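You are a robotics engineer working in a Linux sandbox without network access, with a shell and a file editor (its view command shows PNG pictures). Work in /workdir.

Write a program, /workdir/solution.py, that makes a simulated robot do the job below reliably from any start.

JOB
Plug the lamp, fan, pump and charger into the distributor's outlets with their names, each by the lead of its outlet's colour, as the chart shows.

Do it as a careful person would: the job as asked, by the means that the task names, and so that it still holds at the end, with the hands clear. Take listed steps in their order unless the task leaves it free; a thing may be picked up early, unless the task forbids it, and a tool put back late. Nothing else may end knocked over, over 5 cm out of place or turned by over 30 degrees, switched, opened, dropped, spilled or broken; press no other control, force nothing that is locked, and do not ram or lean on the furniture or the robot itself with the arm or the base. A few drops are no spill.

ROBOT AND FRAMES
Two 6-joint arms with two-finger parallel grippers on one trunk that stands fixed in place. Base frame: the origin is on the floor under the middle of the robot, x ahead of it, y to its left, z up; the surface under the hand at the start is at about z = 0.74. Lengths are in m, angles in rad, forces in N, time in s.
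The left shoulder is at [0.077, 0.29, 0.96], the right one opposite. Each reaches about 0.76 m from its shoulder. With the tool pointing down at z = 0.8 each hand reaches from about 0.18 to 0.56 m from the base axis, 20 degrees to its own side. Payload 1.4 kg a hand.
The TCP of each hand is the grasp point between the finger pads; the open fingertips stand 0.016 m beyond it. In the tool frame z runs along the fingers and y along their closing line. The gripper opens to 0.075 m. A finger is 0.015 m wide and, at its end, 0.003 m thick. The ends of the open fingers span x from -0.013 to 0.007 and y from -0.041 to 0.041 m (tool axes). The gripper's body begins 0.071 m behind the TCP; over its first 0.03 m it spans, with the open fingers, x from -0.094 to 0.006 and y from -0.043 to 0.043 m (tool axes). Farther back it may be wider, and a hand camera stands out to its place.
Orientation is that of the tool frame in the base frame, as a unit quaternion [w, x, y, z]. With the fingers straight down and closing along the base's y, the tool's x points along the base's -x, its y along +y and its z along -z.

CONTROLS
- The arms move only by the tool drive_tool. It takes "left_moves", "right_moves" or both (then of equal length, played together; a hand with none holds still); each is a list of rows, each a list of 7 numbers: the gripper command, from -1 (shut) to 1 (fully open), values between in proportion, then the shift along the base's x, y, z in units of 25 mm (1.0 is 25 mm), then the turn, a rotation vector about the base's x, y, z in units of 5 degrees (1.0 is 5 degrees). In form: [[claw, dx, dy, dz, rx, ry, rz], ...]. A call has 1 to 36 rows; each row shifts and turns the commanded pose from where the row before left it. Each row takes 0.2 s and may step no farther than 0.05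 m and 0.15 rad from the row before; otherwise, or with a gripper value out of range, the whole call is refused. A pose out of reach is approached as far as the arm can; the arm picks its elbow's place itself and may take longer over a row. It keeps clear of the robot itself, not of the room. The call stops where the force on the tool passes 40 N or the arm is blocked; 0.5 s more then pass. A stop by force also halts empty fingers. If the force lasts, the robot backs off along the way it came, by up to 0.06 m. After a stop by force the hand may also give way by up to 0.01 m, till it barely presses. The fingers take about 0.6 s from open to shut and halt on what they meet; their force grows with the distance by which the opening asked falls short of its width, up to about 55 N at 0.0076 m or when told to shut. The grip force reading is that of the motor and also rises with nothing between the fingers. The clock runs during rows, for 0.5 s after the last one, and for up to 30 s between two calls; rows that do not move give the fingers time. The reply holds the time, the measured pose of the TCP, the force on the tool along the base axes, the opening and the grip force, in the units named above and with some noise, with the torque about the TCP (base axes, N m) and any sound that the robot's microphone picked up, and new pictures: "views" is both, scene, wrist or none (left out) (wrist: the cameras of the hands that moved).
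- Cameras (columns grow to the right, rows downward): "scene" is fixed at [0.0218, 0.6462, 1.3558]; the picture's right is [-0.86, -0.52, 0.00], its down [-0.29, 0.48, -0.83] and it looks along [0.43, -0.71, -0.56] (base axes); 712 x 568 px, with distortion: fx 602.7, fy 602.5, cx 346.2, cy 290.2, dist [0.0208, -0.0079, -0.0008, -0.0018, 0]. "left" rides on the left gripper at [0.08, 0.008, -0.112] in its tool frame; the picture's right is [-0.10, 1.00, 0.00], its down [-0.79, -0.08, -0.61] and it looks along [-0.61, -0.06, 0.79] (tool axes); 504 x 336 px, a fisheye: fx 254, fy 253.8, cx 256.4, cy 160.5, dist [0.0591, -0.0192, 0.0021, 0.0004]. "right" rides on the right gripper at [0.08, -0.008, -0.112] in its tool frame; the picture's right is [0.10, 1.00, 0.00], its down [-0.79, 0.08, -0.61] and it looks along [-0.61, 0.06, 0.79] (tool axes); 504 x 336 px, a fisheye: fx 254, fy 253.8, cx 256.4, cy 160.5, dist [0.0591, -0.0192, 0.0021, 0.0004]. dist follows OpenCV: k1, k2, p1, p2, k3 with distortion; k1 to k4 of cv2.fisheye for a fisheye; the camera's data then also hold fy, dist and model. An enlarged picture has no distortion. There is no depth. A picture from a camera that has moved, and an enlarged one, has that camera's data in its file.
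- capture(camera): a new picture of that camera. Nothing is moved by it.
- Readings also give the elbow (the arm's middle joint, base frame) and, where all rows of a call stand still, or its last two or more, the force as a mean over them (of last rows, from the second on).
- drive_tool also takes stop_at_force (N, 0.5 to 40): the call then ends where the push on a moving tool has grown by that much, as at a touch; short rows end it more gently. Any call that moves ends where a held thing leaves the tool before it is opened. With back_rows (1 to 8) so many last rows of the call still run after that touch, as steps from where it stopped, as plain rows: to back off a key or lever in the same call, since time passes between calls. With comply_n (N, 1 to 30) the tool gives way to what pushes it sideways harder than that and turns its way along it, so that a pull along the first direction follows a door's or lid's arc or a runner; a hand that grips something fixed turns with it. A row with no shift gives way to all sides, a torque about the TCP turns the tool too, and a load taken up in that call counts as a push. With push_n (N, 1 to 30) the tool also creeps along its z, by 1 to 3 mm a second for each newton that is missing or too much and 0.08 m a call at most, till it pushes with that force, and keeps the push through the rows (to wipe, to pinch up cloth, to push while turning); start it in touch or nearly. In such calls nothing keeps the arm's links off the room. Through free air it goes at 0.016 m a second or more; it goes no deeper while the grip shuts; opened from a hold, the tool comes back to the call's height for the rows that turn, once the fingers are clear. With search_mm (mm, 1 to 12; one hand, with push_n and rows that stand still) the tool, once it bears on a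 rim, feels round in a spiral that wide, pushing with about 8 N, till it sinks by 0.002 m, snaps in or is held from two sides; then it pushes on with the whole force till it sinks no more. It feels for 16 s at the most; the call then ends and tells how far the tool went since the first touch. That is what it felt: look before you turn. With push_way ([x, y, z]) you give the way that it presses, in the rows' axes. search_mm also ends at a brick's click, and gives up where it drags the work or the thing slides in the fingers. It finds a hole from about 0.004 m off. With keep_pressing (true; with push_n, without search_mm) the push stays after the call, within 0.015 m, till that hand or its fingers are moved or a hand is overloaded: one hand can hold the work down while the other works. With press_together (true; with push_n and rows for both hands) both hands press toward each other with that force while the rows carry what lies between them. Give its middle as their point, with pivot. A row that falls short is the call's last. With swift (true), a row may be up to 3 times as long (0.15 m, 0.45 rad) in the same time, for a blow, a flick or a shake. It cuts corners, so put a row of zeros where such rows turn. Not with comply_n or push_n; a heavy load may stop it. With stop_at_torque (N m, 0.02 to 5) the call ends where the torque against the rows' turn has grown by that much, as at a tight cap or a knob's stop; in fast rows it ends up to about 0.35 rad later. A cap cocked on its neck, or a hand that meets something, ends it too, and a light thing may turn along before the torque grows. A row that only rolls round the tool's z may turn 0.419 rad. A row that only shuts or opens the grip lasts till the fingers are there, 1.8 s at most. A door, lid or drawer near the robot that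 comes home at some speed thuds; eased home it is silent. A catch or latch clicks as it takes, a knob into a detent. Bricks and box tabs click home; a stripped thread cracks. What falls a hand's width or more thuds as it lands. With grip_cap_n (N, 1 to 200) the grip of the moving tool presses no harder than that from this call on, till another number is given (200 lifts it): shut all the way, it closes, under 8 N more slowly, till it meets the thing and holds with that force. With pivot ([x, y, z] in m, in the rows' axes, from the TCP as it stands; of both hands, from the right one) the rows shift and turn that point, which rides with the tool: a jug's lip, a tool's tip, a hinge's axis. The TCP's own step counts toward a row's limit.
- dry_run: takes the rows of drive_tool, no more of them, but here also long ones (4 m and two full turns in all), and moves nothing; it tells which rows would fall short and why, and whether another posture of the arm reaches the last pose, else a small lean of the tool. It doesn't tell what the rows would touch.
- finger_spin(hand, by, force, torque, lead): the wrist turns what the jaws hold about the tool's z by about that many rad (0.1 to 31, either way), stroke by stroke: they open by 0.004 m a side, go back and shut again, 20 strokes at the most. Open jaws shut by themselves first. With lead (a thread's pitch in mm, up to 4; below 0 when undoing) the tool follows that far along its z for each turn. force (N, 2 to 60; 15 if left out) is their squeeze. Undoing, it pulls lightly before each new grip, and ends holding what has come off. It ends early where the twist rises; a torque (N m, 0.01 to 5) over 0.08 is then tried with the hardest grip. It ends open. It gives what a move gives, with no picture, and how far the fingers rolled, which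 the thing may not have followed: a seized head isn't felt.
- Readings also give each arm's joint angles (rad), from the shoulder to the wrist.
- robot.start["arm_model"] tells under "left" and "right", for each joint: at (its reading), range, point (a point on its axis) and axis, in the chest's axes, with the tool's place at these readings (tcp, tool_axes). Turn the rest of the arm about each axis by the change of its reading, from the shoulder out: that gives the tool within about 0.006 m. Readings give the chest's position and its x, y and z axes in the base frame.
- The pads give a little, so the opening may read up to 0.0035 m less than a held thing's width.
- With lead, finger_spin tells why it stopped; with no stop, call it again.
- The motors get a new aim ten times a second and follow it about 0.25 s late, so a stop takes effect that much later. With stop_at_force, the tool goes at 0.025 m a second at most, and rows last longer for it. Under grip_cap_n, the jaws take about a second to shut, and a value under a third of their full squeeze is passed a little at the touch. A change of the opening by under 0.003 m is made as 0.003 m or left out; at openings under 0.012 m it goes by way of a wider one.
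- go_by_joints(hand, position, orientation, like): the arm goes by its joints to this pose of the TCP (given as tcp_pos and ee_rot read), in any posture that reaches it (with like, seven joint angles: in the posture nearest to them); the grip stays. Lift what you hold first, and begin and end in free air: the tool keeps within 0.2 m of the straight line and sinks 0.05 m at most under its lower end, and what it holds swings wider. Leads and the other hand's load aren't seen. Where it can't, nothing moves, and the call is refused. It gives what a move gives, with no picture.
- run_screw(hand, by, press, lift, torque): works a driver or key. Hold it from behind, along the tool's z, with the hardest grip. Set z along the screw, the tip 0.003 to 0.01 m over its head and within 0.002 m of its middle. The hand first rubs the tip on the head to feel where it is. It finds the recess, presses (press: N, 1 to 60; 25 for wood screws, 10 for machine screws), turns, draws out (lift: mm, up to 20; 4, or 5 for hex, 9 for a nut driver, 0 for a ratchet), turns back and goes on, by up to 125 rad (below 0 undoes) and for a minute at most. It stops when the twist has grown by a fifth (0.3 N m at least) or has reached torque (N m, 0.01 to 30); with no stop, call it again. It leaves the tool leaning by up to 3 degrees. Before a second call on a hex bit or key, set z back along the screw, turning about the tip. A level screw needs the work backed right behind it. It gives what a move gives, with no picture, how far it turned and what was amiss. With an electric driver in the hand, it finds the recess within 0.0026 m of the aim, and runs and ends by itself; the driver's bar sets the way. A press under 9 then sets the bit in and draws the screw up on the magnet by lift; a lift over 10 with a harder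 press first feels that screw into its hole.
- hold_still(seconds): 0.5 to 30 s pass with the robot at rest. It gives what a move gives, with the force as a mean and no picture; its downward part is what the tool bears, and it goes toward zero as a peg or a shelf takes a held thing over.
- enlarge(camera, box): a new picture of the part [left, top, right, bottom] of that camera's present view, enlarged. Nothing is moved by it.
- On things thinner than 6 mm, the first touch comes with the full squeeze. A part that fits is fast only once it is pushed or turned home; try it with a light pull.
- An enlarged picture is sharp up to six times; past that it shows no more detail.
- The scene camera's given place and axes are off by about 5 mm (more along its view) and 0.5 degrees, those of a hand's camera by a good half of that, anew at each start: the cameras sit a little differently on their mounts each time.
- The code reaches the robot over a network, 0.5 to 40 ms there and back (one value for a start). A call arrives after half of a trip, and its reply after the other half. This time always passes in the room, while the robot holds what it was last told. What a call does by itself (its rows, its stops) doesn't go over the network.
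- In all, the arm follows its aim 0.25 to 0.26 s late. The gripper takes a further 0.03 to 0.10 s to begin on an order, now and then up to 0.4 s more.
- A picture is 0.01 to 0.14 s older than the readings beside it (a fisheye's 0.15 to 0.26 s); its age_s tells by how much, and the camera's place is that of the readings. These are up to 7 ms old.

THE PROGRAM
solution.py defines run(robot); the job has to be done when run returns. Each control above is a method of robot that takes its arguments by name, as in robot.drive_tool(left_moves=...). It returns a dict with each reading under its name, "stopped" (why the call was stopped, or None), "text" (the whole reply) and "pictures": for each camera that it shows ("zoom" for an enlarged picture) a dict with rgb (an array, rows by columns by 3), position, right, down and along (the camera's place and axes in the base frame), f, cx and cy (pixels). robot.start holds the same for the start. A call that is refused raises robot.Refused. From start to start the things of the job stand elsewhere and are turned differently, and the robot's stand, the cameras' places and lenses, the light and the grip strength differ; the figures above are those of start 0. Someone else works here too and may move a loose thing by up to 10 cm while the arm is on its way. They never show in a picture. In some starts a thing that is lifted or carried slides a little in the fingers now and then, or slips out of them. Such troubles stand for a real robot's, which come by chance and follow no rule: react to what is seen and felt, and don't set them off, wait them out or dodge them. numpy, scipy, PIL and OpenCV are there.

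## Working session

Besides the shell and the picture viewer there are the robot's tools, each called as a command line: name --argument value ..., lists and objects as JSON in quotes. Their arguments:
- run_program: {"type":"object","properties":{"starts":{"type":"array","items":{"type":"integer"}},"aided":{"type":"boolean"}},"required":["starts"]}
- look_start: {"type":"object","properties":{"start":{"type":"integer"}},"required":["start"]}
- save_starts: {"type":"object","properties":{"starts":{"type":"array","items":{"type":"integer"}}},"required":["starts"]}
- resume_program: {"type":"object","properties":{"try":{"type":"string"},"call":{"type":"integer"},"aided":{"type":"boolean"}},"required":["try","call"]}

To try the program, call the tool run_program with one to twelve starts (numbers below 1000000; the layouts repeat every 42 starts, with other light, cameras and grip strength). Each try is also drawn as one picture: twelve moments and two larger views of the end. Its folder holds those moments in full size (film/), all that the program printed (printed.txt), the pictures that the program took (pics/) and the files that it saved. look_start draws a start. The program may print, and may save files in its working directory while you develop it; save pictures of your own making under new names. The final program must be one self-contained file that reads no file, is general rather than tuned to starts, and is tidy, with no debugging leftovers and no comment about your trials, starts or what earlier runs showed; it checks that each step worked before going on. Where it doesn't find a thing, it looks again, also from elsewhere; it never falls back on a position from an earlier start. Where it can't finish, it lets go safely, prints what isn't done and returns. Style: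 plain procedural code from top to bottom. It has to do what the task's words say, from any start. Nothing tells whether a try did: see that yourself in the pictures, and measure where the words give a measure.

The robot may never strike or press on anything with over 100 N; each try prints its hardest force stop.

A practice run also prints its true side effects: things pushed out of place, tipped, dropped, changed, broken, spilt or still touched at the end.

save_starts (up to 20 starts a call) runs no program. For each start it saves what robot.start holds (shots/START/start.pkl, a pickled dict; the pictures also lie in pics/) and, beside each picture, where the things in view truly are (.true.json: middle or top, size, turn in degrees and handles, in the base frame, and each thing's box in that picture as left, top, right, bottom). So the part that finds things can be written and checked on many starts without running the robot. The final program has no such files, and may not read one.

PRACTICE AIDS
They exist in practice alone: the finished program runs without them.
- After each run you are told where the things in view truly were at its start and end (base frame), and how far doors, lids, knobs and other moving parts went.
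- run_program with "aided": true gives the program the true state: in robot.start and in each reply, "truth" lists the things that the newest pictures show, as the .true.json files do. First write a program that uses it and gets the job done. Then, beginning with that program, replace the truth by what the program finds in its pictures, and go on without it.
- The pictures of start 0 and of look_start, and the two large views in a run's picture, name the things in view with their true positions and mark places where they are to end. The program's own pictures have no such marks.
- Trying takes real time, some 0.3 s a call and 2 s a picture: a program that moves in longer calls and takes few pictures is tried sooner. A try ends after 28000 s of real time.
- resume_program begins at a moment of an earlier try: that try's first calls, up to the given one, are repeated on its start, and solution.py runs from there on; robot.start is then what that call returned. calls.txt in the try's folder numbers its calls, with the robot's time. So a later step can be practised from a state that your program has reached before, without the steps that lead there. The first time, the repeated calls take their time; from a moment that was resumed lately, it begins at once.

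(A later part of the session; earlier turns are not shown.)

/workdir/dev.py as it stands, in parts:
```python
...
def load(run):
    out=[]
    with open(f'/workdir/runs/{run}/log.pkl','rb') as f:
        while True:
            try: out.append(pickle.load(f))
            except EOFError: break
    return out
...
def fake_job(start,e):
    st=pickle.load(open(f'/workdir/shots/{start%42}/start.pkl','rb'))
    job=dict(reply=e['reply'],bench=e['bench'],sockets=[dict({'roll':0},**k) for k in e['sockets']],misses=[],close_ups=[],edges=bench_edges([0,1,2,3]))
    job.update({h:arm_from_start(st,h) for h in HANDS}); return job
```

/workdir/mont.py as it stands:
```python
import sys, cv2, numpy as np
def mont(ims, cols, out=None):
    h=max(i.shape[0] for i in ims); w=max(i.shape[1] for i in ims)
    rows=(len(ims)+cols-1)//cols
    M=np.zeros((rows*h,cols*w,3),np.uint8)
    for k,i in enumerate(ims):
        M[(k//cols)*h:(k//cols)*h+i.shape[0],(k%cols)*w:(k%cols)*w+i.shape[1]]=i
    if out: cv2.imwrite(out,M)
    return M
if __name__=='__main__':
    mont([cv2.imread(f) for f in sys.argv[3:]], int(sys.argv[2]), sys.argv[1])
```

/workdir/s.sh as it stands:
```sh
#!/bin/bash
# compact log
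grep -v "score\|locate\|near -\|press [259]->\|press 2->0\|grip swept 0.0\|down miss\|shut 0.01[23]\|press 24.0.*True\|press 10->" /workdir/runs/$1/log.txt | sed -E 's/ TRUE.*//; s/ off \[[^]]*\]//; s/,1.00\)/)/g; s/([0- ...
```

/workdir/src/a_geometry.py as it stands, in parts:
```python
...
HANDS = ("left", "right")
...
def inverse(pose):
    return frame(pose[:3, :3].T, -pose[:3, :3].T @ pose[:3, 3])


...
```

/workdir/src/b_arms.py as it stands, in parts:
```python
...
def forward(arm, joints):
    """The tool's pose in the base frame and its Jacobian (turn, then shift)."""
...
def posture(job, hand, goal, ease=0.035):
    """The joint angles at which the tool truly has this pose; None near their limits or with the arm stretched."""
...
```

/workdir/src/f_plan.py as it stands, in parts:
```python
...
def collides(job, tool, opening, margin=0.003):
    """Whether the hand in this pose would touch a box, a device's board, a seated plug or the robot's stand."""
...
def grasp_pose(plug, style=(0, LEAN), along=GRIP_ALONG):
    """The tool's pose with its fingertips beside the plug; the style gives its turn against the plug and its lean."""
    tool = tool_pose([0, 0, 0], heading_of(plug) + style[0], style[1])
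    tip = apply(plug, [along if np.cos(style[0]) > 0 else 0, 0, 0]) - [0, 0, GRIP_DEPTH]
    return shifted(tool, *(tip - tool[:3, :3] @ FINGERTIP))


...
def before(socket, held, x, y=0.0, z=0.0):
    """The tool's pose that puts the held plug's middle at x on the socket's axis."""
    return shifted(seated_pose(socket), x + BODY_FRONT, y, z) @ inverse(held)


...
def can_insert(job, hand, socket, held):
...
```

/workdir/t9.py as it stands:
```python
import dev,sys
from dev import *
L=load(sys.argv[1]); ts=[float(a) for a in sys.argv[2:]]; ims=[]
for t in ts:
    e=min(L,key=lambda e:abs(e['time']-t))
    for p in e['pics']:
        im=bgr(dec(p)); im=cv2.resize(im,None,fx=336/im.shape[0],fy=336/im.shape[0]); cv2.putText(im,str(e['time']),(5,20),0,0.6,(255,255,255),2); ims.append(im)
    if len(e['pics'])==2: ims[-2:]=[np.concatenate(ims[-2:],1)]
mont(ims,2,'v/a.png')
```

View /workdir/start0/pics/000_scene.png

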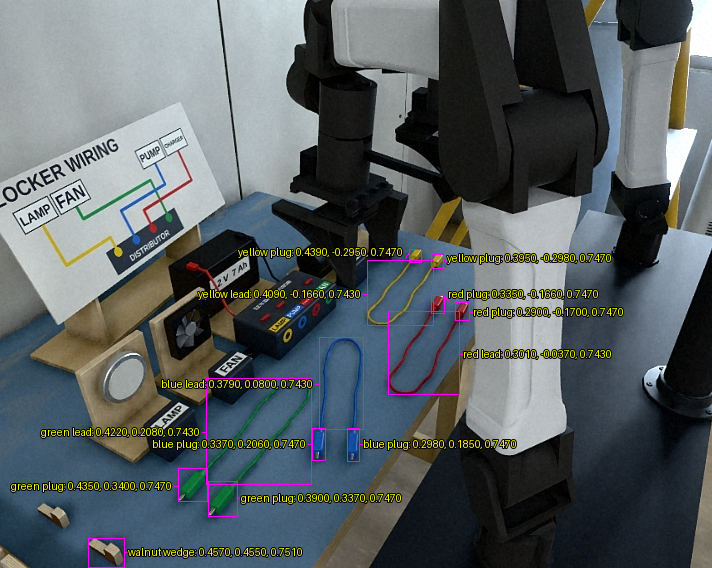

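```bash
cd /workdir && ./s.sh 015_start1 150 | head -120
```

```text
 9 bench [0.482 0.011 0.74 ] yaw -0 colours [0, 1, 2, 3]
 21 labels (2, 0, 3, 1) margin 0.01 [[0.19, 0.18, 0.21, 0.35], [0.31, 0.17, 0.27, 0.37], [0.27, 0, 0.28, 0.65], [0.29, 0.22, 0.22, 0.27]]
 34 labels (0, 2, 3, 1) margin 0.82 [[1.16, 0.37, 0.75, 0.74], [0.83, 0.42, 1.24, 0.83], [0.56, 0, 0.69, 1.59], [0.55, 1.19, 0.55, 0.59]]
 42 survey r(-0.196,-0.292,-68,0.97) r(-0.155,-0.274,-67,0.91) y(-0.102,-0.287,-68,0.94) y(-0.060,-0.271,-68,0.93) b(-0.144,0.281,92,0.84) b(-0.189,0.
 42 MOVE left green (-4,377,6 h74 p-2) -> 0.17  cost 0.42
 49 close-up (-7,378,4 h76 p0) fit 0.82
 52 close-up (-6,379,4 h76 p-0) fit 0.86
 67 held (-61,168,38 h-0 p3) share 0.91 change [ 0 -3 -0 -1 1. 0.9]
 67 spot (-100,270,7 h77 p0)
 88 survey r(-0.155,-0.274,-67,0.91) y(-0.060,-0.271,-68,0.93) r(-0.196,-0.292,-67,0.89) y(-0.102,-0.287,-68,0.89) g(0.023,0.356,58,0.80) g(-0.081,0.3
 88 MOVE left green (-81,301,5 h89 p-3) -> 0.17  cost 1.40
 95 close-up None
 105 survey r(-0.196,-0.292,-70,0.85) y(-0.060,-0.271,-69,0.85) r(-0.155,-0.274,-68,0.82) y(-0.102,-0.288,-70,0.78,0.99) g(-0.084,0.296,82,0.76) b(-0.
 105 MOVE left blue (-186,286,6 h97 p0) -> 0.02  cost 2.73
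 112 close-up None
 123 survey r(-0.154,-0.274,-67,0.95) y(-0.060,-0.271,-70,0.96) y(-0.102,-0.287,-69,0.88) g(-0.084,0.293,86,0.63) g(0.023,0.354,-121,0.65) r(-0.196,-0
 123 MOVE right yellow (-101,-286,6 h-69 p0) -> 0.06  cost 3.52
 130 close-up (-101,-287,5 h-68 p1) fit 0.89
 132 close-up (-102,-288,6 h-68 p0) fit 0.86
 146 held (-60,58,34 h0 p1) share 0.74 change [-0 -0 0 -1. -0 -0.8]
 167 socket 0.06 (-15,60,36 h0 p-0) share 0.64
 176 survey r(-0.155,-0.274,-67,0.87) y(-0.098,-0.158,-67,0.90) g(0.023,0.354,59,0.78) r(-0.196,-0.292,-67,0.66) g(-0.084,0.294,87,0.67) b(-0.188,0.29
 176 MOVE left yellow (-97,-157,6 h-66 p0) -> 0.29  cost -1.59
 182 close-up (-97,-160,7 h-66 p-0) fit 0.81
 184 close-up (-96,-159,7 h-67 p-5) fit 0.78
 198 held (-62,290,41 h0 p4) share 0.91 change [ 0 -3 0 -1. -0. 1.6]
 217 socket 0.29 (-16,289,36 h0 p-0) share 0.96
 225 survey r(-0.154,-0.274,-67,0.97) g(0.023,0.354,59,0.85) g(-0.083,0.296,87,0.64) r(-0.196,-0.292,-68,0.55,0.94)
 225 MOVE right red (-196,-291,6 h-67 p-2) -> -0.29  cost 0.48
 230 close-up (-196,-293,6 h-66 p3) fit 0.71
 232 close-up (-197,-292,8 h-66 p-1) fit 0.73
 244 held (-59,-289,36 h0 p3) share 0.73 change [ 0 -3 0 -0 0 -1.2]
 266 socket -0.29 (-15,-289,36 h-0 p-0) share 0.86
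 274 survey g(0.023,0.355,59,0.85) g(-0.082,0.297,88,0.60) r(-0.026,-0.273,166,0.53) b(-0.188,0.296,-85,0.58) b(-0.200,0.288,91,0.52)
 274 MOVE left green (-81,296,7 h87 p1) -> 0.17  cost 3.96
 280 close-up None
 291 survey r(-0.026,-0.275,-16,0.80) g(0.023,0.356,57,0.79) g(-0.081,0.300,88,0.68) b(-0.187,0.287,97,0.56)
 291 MOVE left blue (-187,287,6 h97 p0) -> 0.02  cost 4.83
 298 close-up (-201,278,7 h95 p2) fit 0.64
 298 grip swept 5 opening 0.021 misses 1
 300 close-up None
 309 survey g(0.023,0.355,58,0.93) r(-0.026,-0.275,-16,0.85) g(-0.081,0.299,89,0.62) b(-0.187,0.286,97,0.52)
 309 MOVE left green (-80,299,6 h88 p-3) -> 0.17  cost 5.98
 315 close-up (-83,299,8 h84 p-8) fit 0.80
 315 grip swept 2 opening 0.021 misses 2
 317 close-up (-83,298,9 h84 p-10) fit 0.83
 317 grip swept 2 opening 0.021 misses 2
 330 held (-63,171,38 h0 p-3) share 0.94 change [ 0 3 0 -2. -0 -0.1]
 347 press 24.0->4 depth 8 F [-2, 0, -1.7] snap False
 349 STOP left: stopped in row 11 (left hand): the arm was blocked; the commanded pose is now the measured one
 349 press 28.0->4 depth 11 F [0, 0, -3.0] snap True
 356 socket 0.17 (-16,170,36 h0 p-0) share 0.93
 363 survey g(0.017,0.350,-119,0.87) r(-0.025,-0.275,-16,0.81) b(-0.199,0.279,95,0.55) b(-0.187,0.286,96,0.55)
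 363 MOVE left green (17,350,5 h-119 p2) -> None [ 3.39 -0 ] cost 3.85
 370 close-up (14,349,7 h62 p-0) fit 0.84
 379 survey r(-0.026,-0.275,-16,0.95) b(-0.200,0.279,96,0.62) b(-0.187,0.287,97,0.58) g(0.016,0.348,63,0.61)
 379 MOVE left blue (-199,278,6 h95 p0) -> 0.02  cost 6.49
 386 close-up (-201,279,7 h95 p3) fit 0.57
 386 grip swept 5 opening 0.021 misses 2
 388 close-up (-201,277,7 h-84 p1) fit 0.51
 399 survey g(0.017,0.350,61,0.89) r(-0.026,-0.273,-14,0.61) b(-0.187,0.294,96,0.65)
 399 MOVE left blue (-187,294,4 h95 p-0) -> 0.02  cost 8.70
 406 close-up (-187,287,7 h95 p-0) fit 0.54
 406 grip swept 5 opening 0.021 misses 3
 408 close-up (-200,277,7 h95 p2) fit 0.69
 408 grip swept 5 opening 0.021 misses 3
 424 held (-60,20,37 h0 p-2) share 0.87 change [ 0 3 0 -0 0 0.3]
 445 socket 0.02 (-15,19,36 h0 p0) share 0.57
 453 survey b(-0.171,0.223,90,0.88) g(0.017,0.349,62,0.82) r(-0.026,-0.273,-14,0.59)
 453 MOVE left blue (-170,223,5 h90 p0) -> -0.17  roll -0.55 cost 0.02
 460 close-up (-171,225,8 h90 p0) fit 0.81
 462 close-up (-171,226,7 h90 p1) fit 0.96
 475 held (-63,-170,37 h0 p0) share 0.82 change [ 0 -0 0 -1 -0 0.7]
 495 socket -0.17 (-15,-169,36 h-0 p0) share 0.96
 504 survey g(0.017,0.350,62,0.91) r(-0.026,-0.273,-14,0.66)
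 512 survey r(-0.026,-0.275,-16,0.88) g(0.018,0.352,60,0.69)
 519 survey r(-0.026,-0.275,-16,0.83) g(0.017,0.350,60,0.85)
 528 survey r(-0.026,-0.275,-15,0.84)
 537 survey g(0.017,0.350,62,0.84) r(-0.025,-0.274,-13,0.52)
 545 survey r(-0.025,-0.275,-16,0.94) g(0.014,0.347,61,0.61)
 552 survey r(-0.026,-0.274,-15,0.94) g(0.017,0.350,61,0.83)
 561 survey r(-0.026,-0.275,-16,0.87) g(0.020,0.357,60,0.59,0.94)
 561 MOVE left green (20,357,6 h60 p-0) -> None [ 0.25 -0 ] cost 2.32
 565 close-up (14,349,7 h62 p-1) fit 0.90
 567 close-up (15,350,6 h62 p0) fit 0.86
 577 spot (-130,120,7 h51 p0)
 595 survey g(-0.125,0.123,-16,0.82) r(-0.026,-0.274,-16,0.89)
 595 MOVE right green (-125,123,7 h-16 p0) -> -0.06  cost -2.07
 599 close-up (-125,123,9 h-15 p1) fit 0.54
 601 close-up None
 610 survey g(-0.125,0.121,-15,0.82) r(-0.026,-0.274,165,0.56)
 610 MOVE left green (-124,121,7 h-14 p0) -> -0.06  roll -0 cost -0.75
 614 close-up (-124,122,10 h-15 p-0) fit 0.83
 616 close-up (-123,122,10 h-15 p-0) fit 0.91
 630 held (-57,-58,37 h0 p1) share 0.78 change [ 0 -1. -0. 2 0 -0. ]
 651 socket -0.06 (-16,-60,36 h0 p-0) share 0.60
 659 survey r(-0.027,-0.273,-15,0.57)
 666 survey r(-0.025,-0.275,-16,0.92)
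 672 survey r(-0.026,-0.275,-15,0.85)
```

View /workdir/runs/015_start1/film.png

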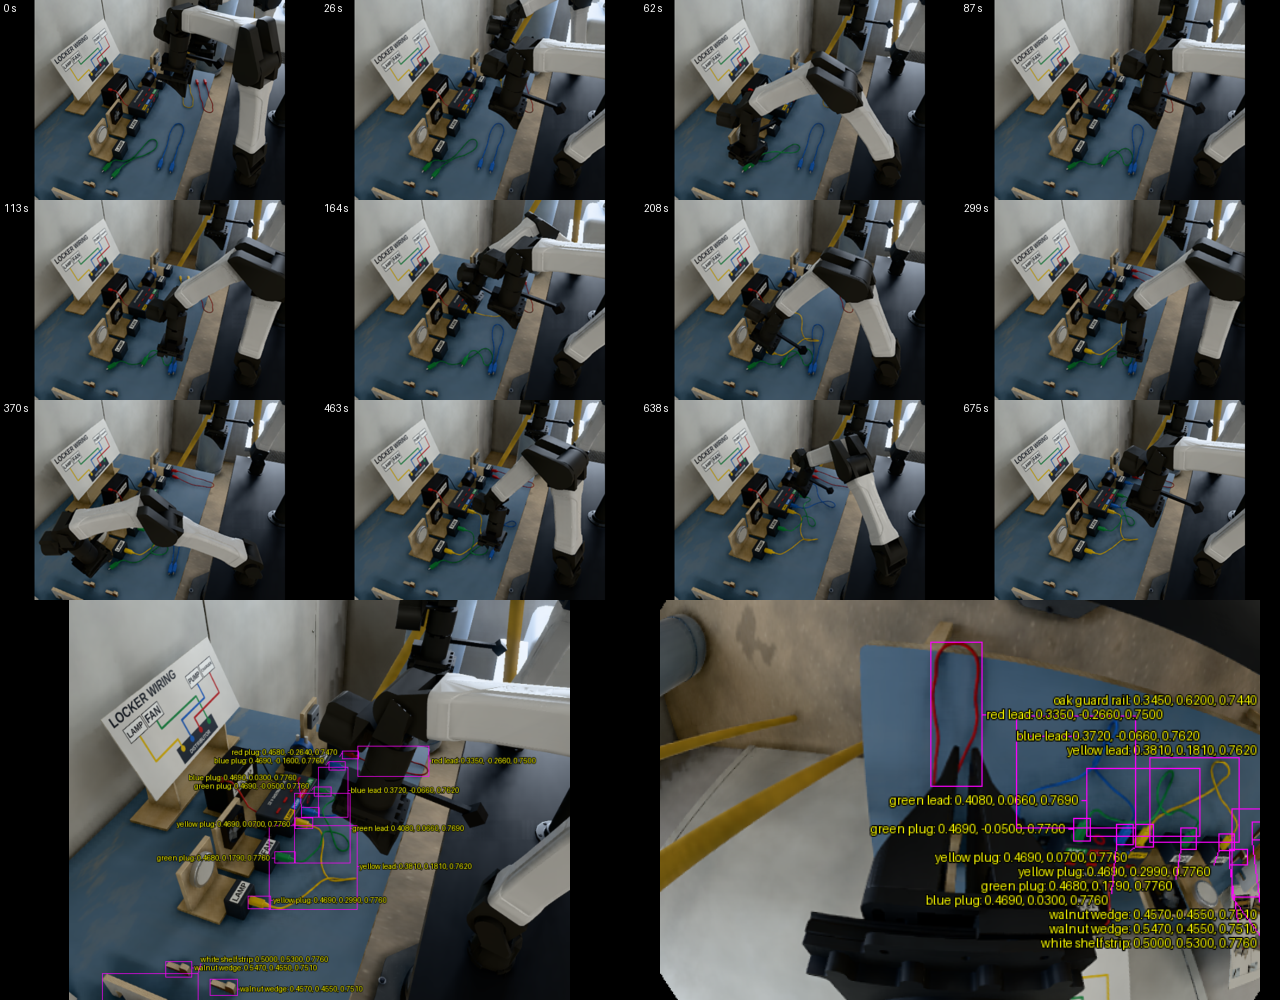

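```bash
cd /workdir && for r in 014_start0 015_start2 015_start13 015_start24; do echo == $r; ./s.sh $r 130 | grep -E "MOVE|spot|socket" | head -32; done; python3 -c "import mujoco" 
```

```text
== 014_start0
 30 MOVE left green (-95,327,6 h92 p-2) -> 0.17  cost 0.36
 77 socket 0.17 (-15,170,36 h0 p0) share 0.96
 85 MOVE left green (-62,276,5 h78 p-3) -> -0.06  roll -0 cost -1.22
 131 socket -0.06 (-16,-60,36 h0 p0) share 0.62
 139 MOVE left red (-149,-175,6 h-84 p1) -> -0.02  cost 0.41
 161 MOVE right blue (-187,176,5 h116 p-2) -> 0.02  cost 0.47
 181 MOVE right red (-195,-178,6 h-84 p0) -> -0.29 [0.15 0.35] cost 0.88
 223 socket -0.29 (-16,-289,36 h-0 p0) share 0.95
 231 MOVE right red (-106,-189,6 h-13 p-0) -> -0.02  cost -2.10
 272 socket -0.02 (-15,-20,36 h0 p-0) share 0.63
 280 MOVE right yellow (-89,-307,6 h-90 p0) -> 0.06  cost 1.35
 301 MOVE right blue (-187,175,6 h117 p-0) -> 0.02  cost 1.67
 323 MOVE right yellow (-89,-308,6 h-89 p-1) -> 0.06  cost 2.61
 342 MOVE right blue (-187,176,6 h117 p-0) -> 0.02  cost 2.87
 359 MOVE left blue (-146,193,6 h118 p0) -> None [3.14 0.35] cost 3.56
 372 spot (-100,210,7 h77 p0)
 392 MOVE left blue (-99,212,6 h94 p3) -> 0.02  cost 0.92
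 431 socket 0.02 (-16,20,36 h-0 p0) share 0.66
 440 MOVE right blue (-181,162,6 h114 p2) -> -0.17  cost 1.86
 456 MOVE right yellow (-45,-307,6 h96 p3) -> 0.06 [-0 0.35] cost 2.59
 473 MOVE right blue (-181,165,6 h114 p0) -> -0.17  cost 3.05
 494 MOVE right blue (-182,166,6 h113 p-1) -> -0.17  cost 4.25
 512 MOVE right yellow (-89,-308,6 h-90 p0) -> 0.06  cost 3.75
 532 MOVE right yellow (-88,-309,5 h-88 p-3) -> 0.06  cost 5.06
 553 MOVE right blue (-180,165,5 h113 p0) -> -0.17  cost 5.45
 575 MOVE right blue (-182,166,5 h114 p-2) -> -0.17  cost 6.65
 592 MOVE right yellow (-89,-307,6 h-90 p0) -> 0.06  cost 6.15
 611 MOVE right yellow (-86,-411,8 h104 p0) -> 0.06 [-0 0.35] cost 3.83
 630 MOVE right yellow (-44,-309,6 h-84 p-1) -> None [2.89 0.55] cost 6.14
 646 spot (-130,-150,7 h-77 p0)
 666 MOVE left yellow (-127,-157,6 h-110 p0) -> 0.06  cost 0.49
 709 socket 0.06 (-15,59,36 h0 p-0) share 0.86
== 015_start2
 29 MOVE right red (-158,-276,6 h-91 p-2) -> -0.29  cost 1.12
 68 socket -0.29 (-16,-288,36 h0 p-0) share 0.93
 76 MOVE left green (-26,379,6 h98 p-1) -> 0.17  cost 3.32
 124 socket 0.17 (-15,170,36 h-0 p0) share 0.95
 132 MOVE left green (19,385,5 h94 p-4) -> None [-0.25 0. ] cost 1.23
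 148 spot (-160,150,7 h77 p0)
 168 MOVE right green (-143,155,6 h120 p-0) -> -0.06 [-0.15 0.35] cost -1.31
 192 MOVE right green (-145,157,5 h120 p-0) -> -0.06 [-0.15 0.35] cost 0.82
 223 MOVE left green (-143,155,7 h120 p2) -> None [3.14 0.35] cost 2.81
 246 MOVE right green (-141,158,6 h119 p0) -> -0.06 [-0.15 0.35] cost 3.98
 289 socket -0.06 (-16,-60,36 h0 p0) share 0.63
 297 MOVE left blue (-124,201,6 h94 p-1) -> 0.02 [-0.15 0.35] cost 4.11
 337 socket 0.02 (-16,20,35 h0 p-2) share 0.55
 345 MOVE right blue (-104,115,5 h77 p-0) -> -0.17  cost -1.90
 382 socket -0.17 (-15,-169,36 h0 p0) share 0.98
 390 MOVE right yellow (-52,-211,6 h-114 p-0) -> None [3.14 0.35] cost 3.56
 404 spot (-130,-30,7 h-77 p0)
 423 MOVE left yellow (-148,-20,7 h-134 p-0) -> 0.06  cost 0.33
 448 MOVE left yellow (-149,-23,6 h-137 p-1) -> 0.06  cost 2.75
 469 MOVE right yellow (-93,-192,6 h-113 p-1) -> None [3.14 0.35] cost 3.56
 485 spot (-130,-150,7 h-51 p0)
 508 MOVE left yellow (-130,-178,7 h-69 p-1) -> 0.06  cost 0.53
 550 socket 0.06 (-15,59,36 h2 p-1) share 0.78
 568 MOVE left yellow (-135,-17,6 h-131 p-1) -> 0.29  cost 2.73
 585 MOVE right yellow (-135,-12,7 h-131 p-1) -> None [3.14 0.35] cost 3.36
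 598 MOVE left yellow (-135,-13,6 h-131 p-0) -> 0.29  cost 5.64
 629 MOVE right yellow (-135,-11,9 h-131 p-1) -> None [3.14 0.35] cost 6.24
 642 MOVE left yellow (-135,-6,6 h-134 p0) -> 0.29  cost 8.34
 657 MOVE right yellow (-134,-13,7 h-130 p-0) -> None [3.14 0.35] cost 9.16
 669 MOVE left yellow (-134,-14,6 h-131 p-0) -> 0.29  cost 11.40
 688 MOVE right yellow (-136,-10,7 h-133 p0) -> None [3.14 0.35] cost 12.04
 702 MOVE left yellow (-135,-7,6 h-132 p1) -> 0.29  cost 14.21
== 015_start13
 29 MOVE right blue (-209,190,6 h91 p-0) -> 0.02  cost 0.57
 50 spot (-160,180,7 h77 p0)
 74 MOVE left green (-101,273,5 h80 p-3) -> 0.17  cost 2.03
 90 MOVE right blue (-152,190,7 h53 p1) -> -0.17  cost 1.56
 113 spot (-160,180,7 h51 p0)
 138 MOVE right blue (-165,167,6 h52 p-1) -> 0.02  cost 1.46
 178 socket 0.02 (-16,19,36 h0 p1) share 0.65
 187 MOVE left green (-57,266,5 h79 p-2) -> 0.17  cost 0.72
 203 MOVE right blue (-136,42,5 h75 p-2) -> -0.17  cost -0.23
 247 socket -0.17 (-15,-169,36 h-0 p0) share 0.95
 255 MOVE left green (-102,272,6 h81 p-0) -> 0.17  cost 2.47
 293 socket 0.17 (-15,170,36 h0 p0) share 0.91
 301 MOVE right green (-58,264,6 h73 p2) -> None [0. 0.55] cost 1.42
 319 spot (-130,210,7 h77 p0)
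 339 MOVE right green (-119,223,6 h102 p2) -> -0.06  cost -1.89
 383 socket -0.06 (-10,-59,36 h-0 p0) share 0.42
 392 MOVE right yellow (-82,-255,6 h-65 p-1) -> 0.06  cost 0.65
 433 socket 0.06 (-14,60,36 h-0 p-1) share 0.89
 442 MOVE right red (-185,-231,6 h-97 p1) -> -0.29  cost 0.36
 482 socket -0.29 (-16,-288,35 h-2 p-0) share 0.98
 490 MOVE right red (-121,-301,6 h-111 p-0) -> -0.02  cost -1.90
 533 socket -0.02 (-15,-20,36 h1 p-1) share 0.85
 541 MOVE right yellow (-39,-185,7 h-101 p-0) -> None [2.89 0.55] cost 2.66
 555 spot (-100,-30,7 h-77 p0)
 577 MOVE left yellow (-98,-36,6 h-75 p1) -> 0.29  cost 0.24
 595 MOVE left yellow (-93,-40,7 h-93 p-2) -> 0.29  cost 2.37
 617 MOVE right yellow (-98,-37,7 h-73 p2) -> None  cost 3.61
 639 MOVE left yellow (-93,-40,7 h-95 p-2) -> 0.29  cost 5.44
 678 MOVE right yellow (-93,-40,7 h-95 p-0) -> None [ 0. -0.3] cost 7.27
 694 MOVE left yellow (-95,-44,6 h-86 p-0) -> 0.29  cost 8.18
 721 MOVE right yellow (-94,-40,7 h-94 p-2) -> None [ 0. -0.3] cost 10.06
== 015_start24
 58 MOVE left green (-79,287,6 h89 p-2) -> 0.17  cost 0.27
 104 socket 0.17 (-14,170,36 h-0 p-0) share 0.95
 113 MOVE left green (-35,285,5 h76 p-2) -> -0.06  roll -0 cost -0.57
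 151 socket -0.06 (-15,-60,36 h-0 p0) share 0.64
 161 MOVE right red (-143,-309,6 h-89 p-1) -> -0.29  cost 1.55
 207 socket -0.29 (-8,-289,36 h0 p0) share 0.41
 215 MOVE left blue (-185,236,5 h88 p-0) -> 0.02  cost 2.74
 233 spot (-130,240,7 h77 p0)
 256 MOVE left blue (-132,229,6 h94 p-0) -> 0.02  cost 4.08
 279 spot (-130,240,7 h77 p0)
 302 MOVE left blue (-133,237,7 h69 p0) -> 0.02  cost 4.71
 323 spot (-130,240,7 h77 p0)
 346 MOVE left blue (-136,211,8 h-102 p-0) -> None  cost 5.04
 366 MOVE right yellow (-97,-216,6 h-86 p-2) -> 0.06  cost 5.78
 403 socket 0.06 (-15,60,36 h-0 p0) share 0.80
 412 MOVE right yellow (-63,-184,6 h-77 p0) -> None  cost 0.07
 428 spot (-100,-90,7 h-51 p0)
 447 MOVE left yellow (-86,-115,6 h-74 p-0) -> 0.29 [0.15 0.35] cost -1.22
 483 socket 0.29 (-15,290,36 h1 p0) share 0.93
 491 MOVE left blue (-124,232,7 h44 p0) -> None  cost 4.90
 515 MOVE left blue (-119,245,5 h48 p-0) -> None  cost 6.08
 528 MOVE left blue (-122,249,6 h45 p-0) -> None  cost 8.21
 545 spot (-100,270,7 h51 p0)
 565 MOVE left blue (-99,249,6 h61 p-1) -> None  cost 5.18
 581 spot (-100,270,7 h51 p0)
 599 MOVE left blue (-94,272,6 h56 p-2) -> None  cost 2.88
 616 spot (-100,270,7 h51 p0)
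 635 MOVE left blue (-96,273,6 h54 p-0) -> None  cost 3.04
 649 spot (-100,270,7 h51 p0)
 667 MOVE left blue (-95,275,6 h54 p-1) -> None  cost 2.94
 683 spot (-100,270,7 h51 p0)
 701 MOVE left blue (-99,273,6 h55 p-3) -> None  cost 3.10
```

```bash
cd /workdir && ls shots/0 shots/0/pics; python3 - <<'E'
import json,glob
t=json.load(open(glob.glob('shots/0/pics/*scene*.true.json')[0]))
t=t if isinstance(t,list) else t.get('things',t)
for a in t: print({k:v for k,v in a.items() if k!='box'})
E
cat t6.py; tail -30 runs/015_start1/printed.txt | cut -c1-200
```

```text
shots/0:
pics
start.pkl

shots/0/pics:
000_left.json
000_left.png
000_left.true.json
000_right.json
000_right.png
000_right.true.json
000_scene.json
000_scene.png
000_scene.true.json
{'name': 'yellow lead', 'centre': [0.409, -0.166, 0.743], 'corners': [[0.438, -0.271, 0.747], [0.422, -0.075, 0.742], [0.388, -0.076, 0.742], [0.393, -0.274, 0.747]], 'top_z': 0.747}
{'name': 'yellow plug', 'centre': [0.395, -0.298, 0.747], 'size': [0.014, 0.014, 0.052], 'yaw': -176.0, 'tilt': 90, 'foot_top_z': [0.74, 0.754]}
{'name': 'yellow plug', 'centre': [0.439, -0.295, 0.747], 'size': [0.014, 0.014, 0.052], 'yaw': -176.0, 'tilt': 90, 'foot_top_z': [0.74, 0.754]}
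{'name': 'green lead', 'centre': [0.422, 0.208, 0.743], 'corners': [[0.443, 0.119, 0.742], [0.436, 0.317, 0.747], [0.391, 0.313, 0.747], [0.415, 0.117, 0.742]], 'top_z': 0.747}
{'name': 'green plug', 'centre': [0.39, 0.337, 0.747], 'size': [0.014, 0.014, 0.052], 'yaw': 4.0, 'tilt': 90, 'foot_top_z': [0.74, 0.754]}
{'name': 'green plug', 'centre': [0.435, 0.34, 0.747], 'size': [0.014, 0.014, 0.052], 'yaw': 4.0, 'tilt': 90, 'foot_top_z': [0.74, 0.754]}
{'name': 'blue lead', 'centre': [0.379, 0.08, 0.743], 'corners': [[0.434, 0.007, 0.742], [0.349, 0.185, 0.747], [0.309, 0.164, 0.747], [0.409, -0.006, 0.742]], 'top_z': 0.747}
{'name': 'blue plug', 'centre': [0.298, 0.185, 0.747], 'size': [0.014, 0.014, 0.052], 'yaw': 28.0, 'tilt': 90, 'foot_top_z': [0.74, 0.754]}
{'name': 'blue plug', 'centre': [0.337, 0.206, 0.747], 'size': [0.014, 0.014, 0.052], 'yaw': 28.0, 'tilt': 90, 'foot_top_z': [0.74, 0.754]}
{'name': 'red lead', 'centre': [0.301, -0.037, 0.743], 'corners': [[0.333, -0.142, 0.747], [0.308, 0.057, 0.742], [0.277, 0.053, 0.742], [0.288, -0.146, 0.747]], 'top_z': 0.747}
{'name': 'red plug', 'centre': [0.29, -0.17, 0.747], 'size': [0.014, 0.014, 0.052], 'yaw': -175.0, 'tilt': 90, 'foot_top_z': [0.74, 0.754]}
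{'name': 'red plug', 'centre': [0.335, -0.166, 0.747], 'size': [0.014, 0.014, 0.052], 'yaw': -175.0, 'tilt': 90, 'foot_top_z': [0.74, 0.754]}
{'name': 'walnut wedge', 'centre': [0.457, 0.455, 0.751], 'size': [0.046, 0.009, 0.022], 'yaw': 0.0, 'tilt': 0, 'foot_top_z': [0.74, 0.762]}
import dev
from dev import *
for s in (2,13,22,24):
    L=load(f'013_start{s}'); job=fake_job(s,L[-1]); pics=[dec(e['pics'][0]) for e in L[-2:]]
    print(s,[(h,[(k['y'],roll_for(job,h,k)) for k in job['sockets']]) for h in HANDS])
    t=time.time(); loose=[]
    for p in pics:
        for c in range(4):
            for q in find_plugs(job,p,c):
                if all(distance(q['pose'],o['pose'])>0.013 for o in loose): loose.append(q)
    print(time.time()-t); t=time.time()
    for q in loose: print('  ',COLOURS[q['colour']],brief(q['pose']),round(q['fit'],2),[(m['hand'],m['socket']['y'],round(float(m['cost']),2)) for m in direct_moves(job,q,None)],len(relay_moves(job,q)))
    t=time.time(); m=choose_move(job,loose,pics); print(m['hand'],m['cost'],brief(m['plug']['pose']),m['socket'],time.time()-t)
    q=[q for q in loose if q['colour']==1][0]; m=min(relay_moves(job,q),key=lambda m:m['cost']); [k for k in job['sockets'] if k['y']==0.02][0]['done']=True
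    t=time.time(); print(m['hand'],brief(choose_spot(job,m,pics)),time.time()-t)
Not done: the red lead is not plugged into its outlet.
```

```bash
cd /workdir && ./s.sh 015_start2 150 | awk '$1>=165 && $1<=262 || $1>=420 && $1<=470 || $1>=565 && $1<=600' | grep -v survey; rm -f v/*.png; python3 t9.py 015_start2 175 199 430 455 575 592
```

```text
 168 MOVE right green (-143,155,6 h120 p-0) -> -0.06 [-0.15 0.35] cost -1.31
 175 close-up (-143,150,20 h120 p-10) fit 0.52
 175 grip swept 0 opening 0.021 misses 0
 177 close-up None
 192 MOVE right green (-145,157,5 h120 p-0) -> -0.06 [-0.15 0.35] cost 0.82
 200 close-up (-143,151,20 h120 p-10) fit 0.59
 202 close-up (-144,152,17 h120 p-9) fit 0.59
 210 shut 0.0
 223 MOVE left green (-143,155,7 h120 p2) -> None [3.14 0.35] cost 2.81
 227 close-up (-145,161,17 h118 p12) fit 0.51
 229 close-up (-145,164,17 h118 p11) fit 0.51
 233 shut 0.0
 246 MOVE right green (-141,158,6 h119 p0) -> -0.06 [-0.15 0.35] cost 3.98
 251 close-up (-141,152,19 h120 p-10) fit 0.61
 251 grip swept 0 opening 0.021 misses 3
 253 close-up (-142,155,15 h120 p-9) fit 0.57
 253 grip swept 0 opening 0.021 misses 3
 423 MOVE left yellow (-148,-20,7 h-134 p-0) -> 0.06  cost 0.33
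 428 close-up (-149,-21,10 h-135 p2) fit 0.53
 430 close-up (-143,-16,19 h-135 p-9) fit 0.56
 436 shut 0.0
 448 MOVE left yellow (-149,-23,6 h-137 p-1) -> 0.06  cost 2.75
 458 close-up None
 469 MOVE right yellow (-93,-192,6 h-113 p-1) -> None [3.14 0.35] cost 3.56
 568 MOVE left yellow (-135,-17,6 h-131 p-1) -> 0.29  cost 2.73
 573 close-up (-130,-5,22 h-131 p-8) fit 0.52
 573 grip swept 0 opening 0.03 misses 1
 575 close-up None
 585 MOVE right yellow (-135,-12,7 h-131 p-1) -> None [3.14 0.35] cost 3.36
 588 close-up (-135,-9,9 h-132 p-2) fit 0.53
 590 close-up None
 598 MOVE left yellow (-135,-13,6 h-131 p-0) -> 0.29  cost 5.64
```

View /workdir/v/a.png

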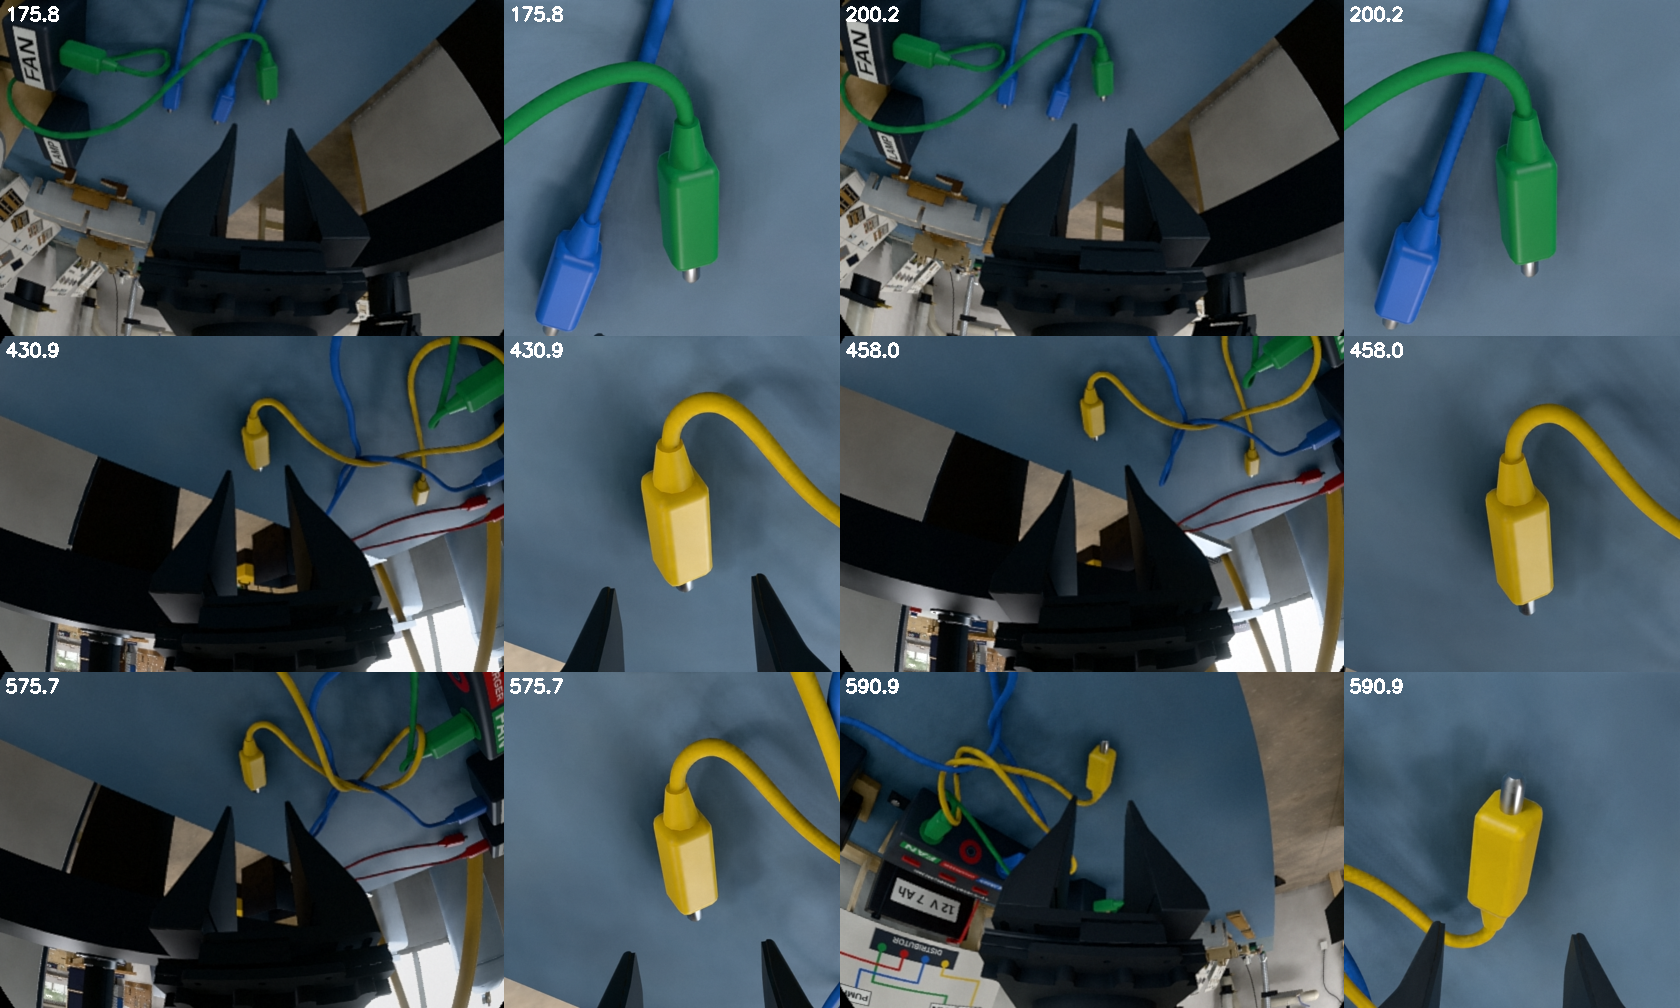

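```bash
cd /workdir && grep -h "shut" runs/01[45]*/log.txt | awk '{print $3}' | sort | uniq -c | tr '\n' ';'; echo; awk '$1>=250 && $1<=275' runs/015_start2/log.txt | grep -v "score\|locate\|near" | cut -c1-170; cat > t13.py <<'E'
import dev
from dev import *
L=load('015_start1'); job=fake_job(1,L[0] if L[0]['sockets'] else L[20])
for k in job['sockets']: k['done']=False
for lean in (0.25,0.35,0.45,0.55):
    held=inverse(grasp_pose(np.eye(4),(0,lean)))
    print('lean',lean)
    for h in HANDS:
        out=[]
        for k in sorted(job['sockets'],key=lambda k:-k['y']):
            r=next((roll for roll in (0, 0.2, -0.2, 0.4, -0.4, 0.55, -0.55) if can_insert(job,h,dict(k,roll=roll),held)),None)
            T=before(dict(k,roll=r or 0),held,-0.016); q=posture(job,h,T,0)
            out.append((k['y'],r,None if q is None else round(float(np.linalg.svd(forward(job[h],q)[1],compute_uv=False)[-1]),3),next((m for m in np.arange(0,0.03,0.002) if collides(job,T,0.014,m)),9).__round__(3)))
        print(' ',h,[o for o in out if o[1] is not None])
E
python3 t13.py | sed 's/np.float64//g'
```

```text
      4 0.0;      1 0.0126;      4 0.0127;     12 0.0129;     42 0.013;     14 0.0131;      2 0.0132;      5 0.0133;
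 251.6    close-up (-141.5,152.2,19.7 h120.0 p-10.0) fit 0.61 TRUE [0.342, 0.168, 0.749] yaw 30.0 tilt 90
 251.6    grip swept 0.6 opening 0.021 misses 3
 253.4    close-up (-142.5,155.3,15.7 h120.1 p-9.8) fit 0.57 TRUE [0.342, 0.168, 0.749] yaw 30.0 tilt 90
 253.4    grip swept 0.3 opening 0.021 misses 3
 260.0    down miss [ 0.1 -0.1 -1.2]
 261.5    shut 0.0131
 270.7    held (-57.6,-60.6,36.5 h-0.1 p7.6) share 0.77 change [-0.5 -6.8  0.3  5.8 -0.2 -4.5] TRUE [0.428, -0.05, 0.776] yaw -91.0 tilt 100
lean 0.25
  left []
  right []
lean 0.35
  left [(0.29, 0, 0.15, (0.008)), (0.17, 0, 0.144, (0.008)), (0.06, 0, 0.124, (0.008)), (0.02, 0, 0.113, (0.008)), (-0.02, 0, 0.097, (0.008)), (-0.06, 0, 0.076, (0.008)), (-0.17, -0.55, 0.092, (0.008))]
  right [(0.17, 0.55, 0.076, (0.008)), (0.06, 0.2, 0.09, (0.008)), (0.02, 0, 0.084, (0.008)), (-0.02, 0, 0.104, (0.008)), (-0.06, 0, 0.118, (0.008)), (-0.17, 0, 0.142, (0.008)), (-0.29, 0, 0.152, (0.008))]
lean 0.45
  left [(0.29, 0, 0.157, (0.014)), (0.17, 0, 0.152, (0.014)), (0.06, 0, 0.134, (0.014)), (0.02, 0, 0.124, (0.014)), (-0.02, 0, 0.11, (0.014)), (-0.06, 0, 0.092, (0.014)), (-0.17, -0.4, 0.085, (0.014))]
  right [(0.17, 0.55, 0.09, (0.012)), (0.06, 0, 0.075, (0.014)), (0.02, 0, 0.099, (0.014)), (-0.02, 0, 0.116, (0.014)), (-0.06, 0, 0.128, (0.014)), (-0.17, 0, 0.15, (0.014)), (-0.29, 0, 0.16, (0.014))]
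lean 0.55
  left [(0.29, 0, 0.164, (0.018)), (0.17, 0, 0.159, (0.018)), (0.06, 0, 0.142, (0.018)), (0.02, 0, 0.133, (0.018)), (-0.02, 0, 0.121, (0.018)), (-0.06, 0, 0.105, (0.018)), (-0.17, -0.4, 0.097, (0.016))]
  right [(0.17, 0.4, 0.079, (0.016)), (0.06, 0, 0.09, (0.018)), (0.02, 0, 0.11, (0.018)), (-0.02, 0, 0.125, (0.018)), (-0.06, 0, 0.137, (0.018)), (-0.17, 0, 0.157, (0.018)), (-0.29, 0, 0.166, (0.018))]
```

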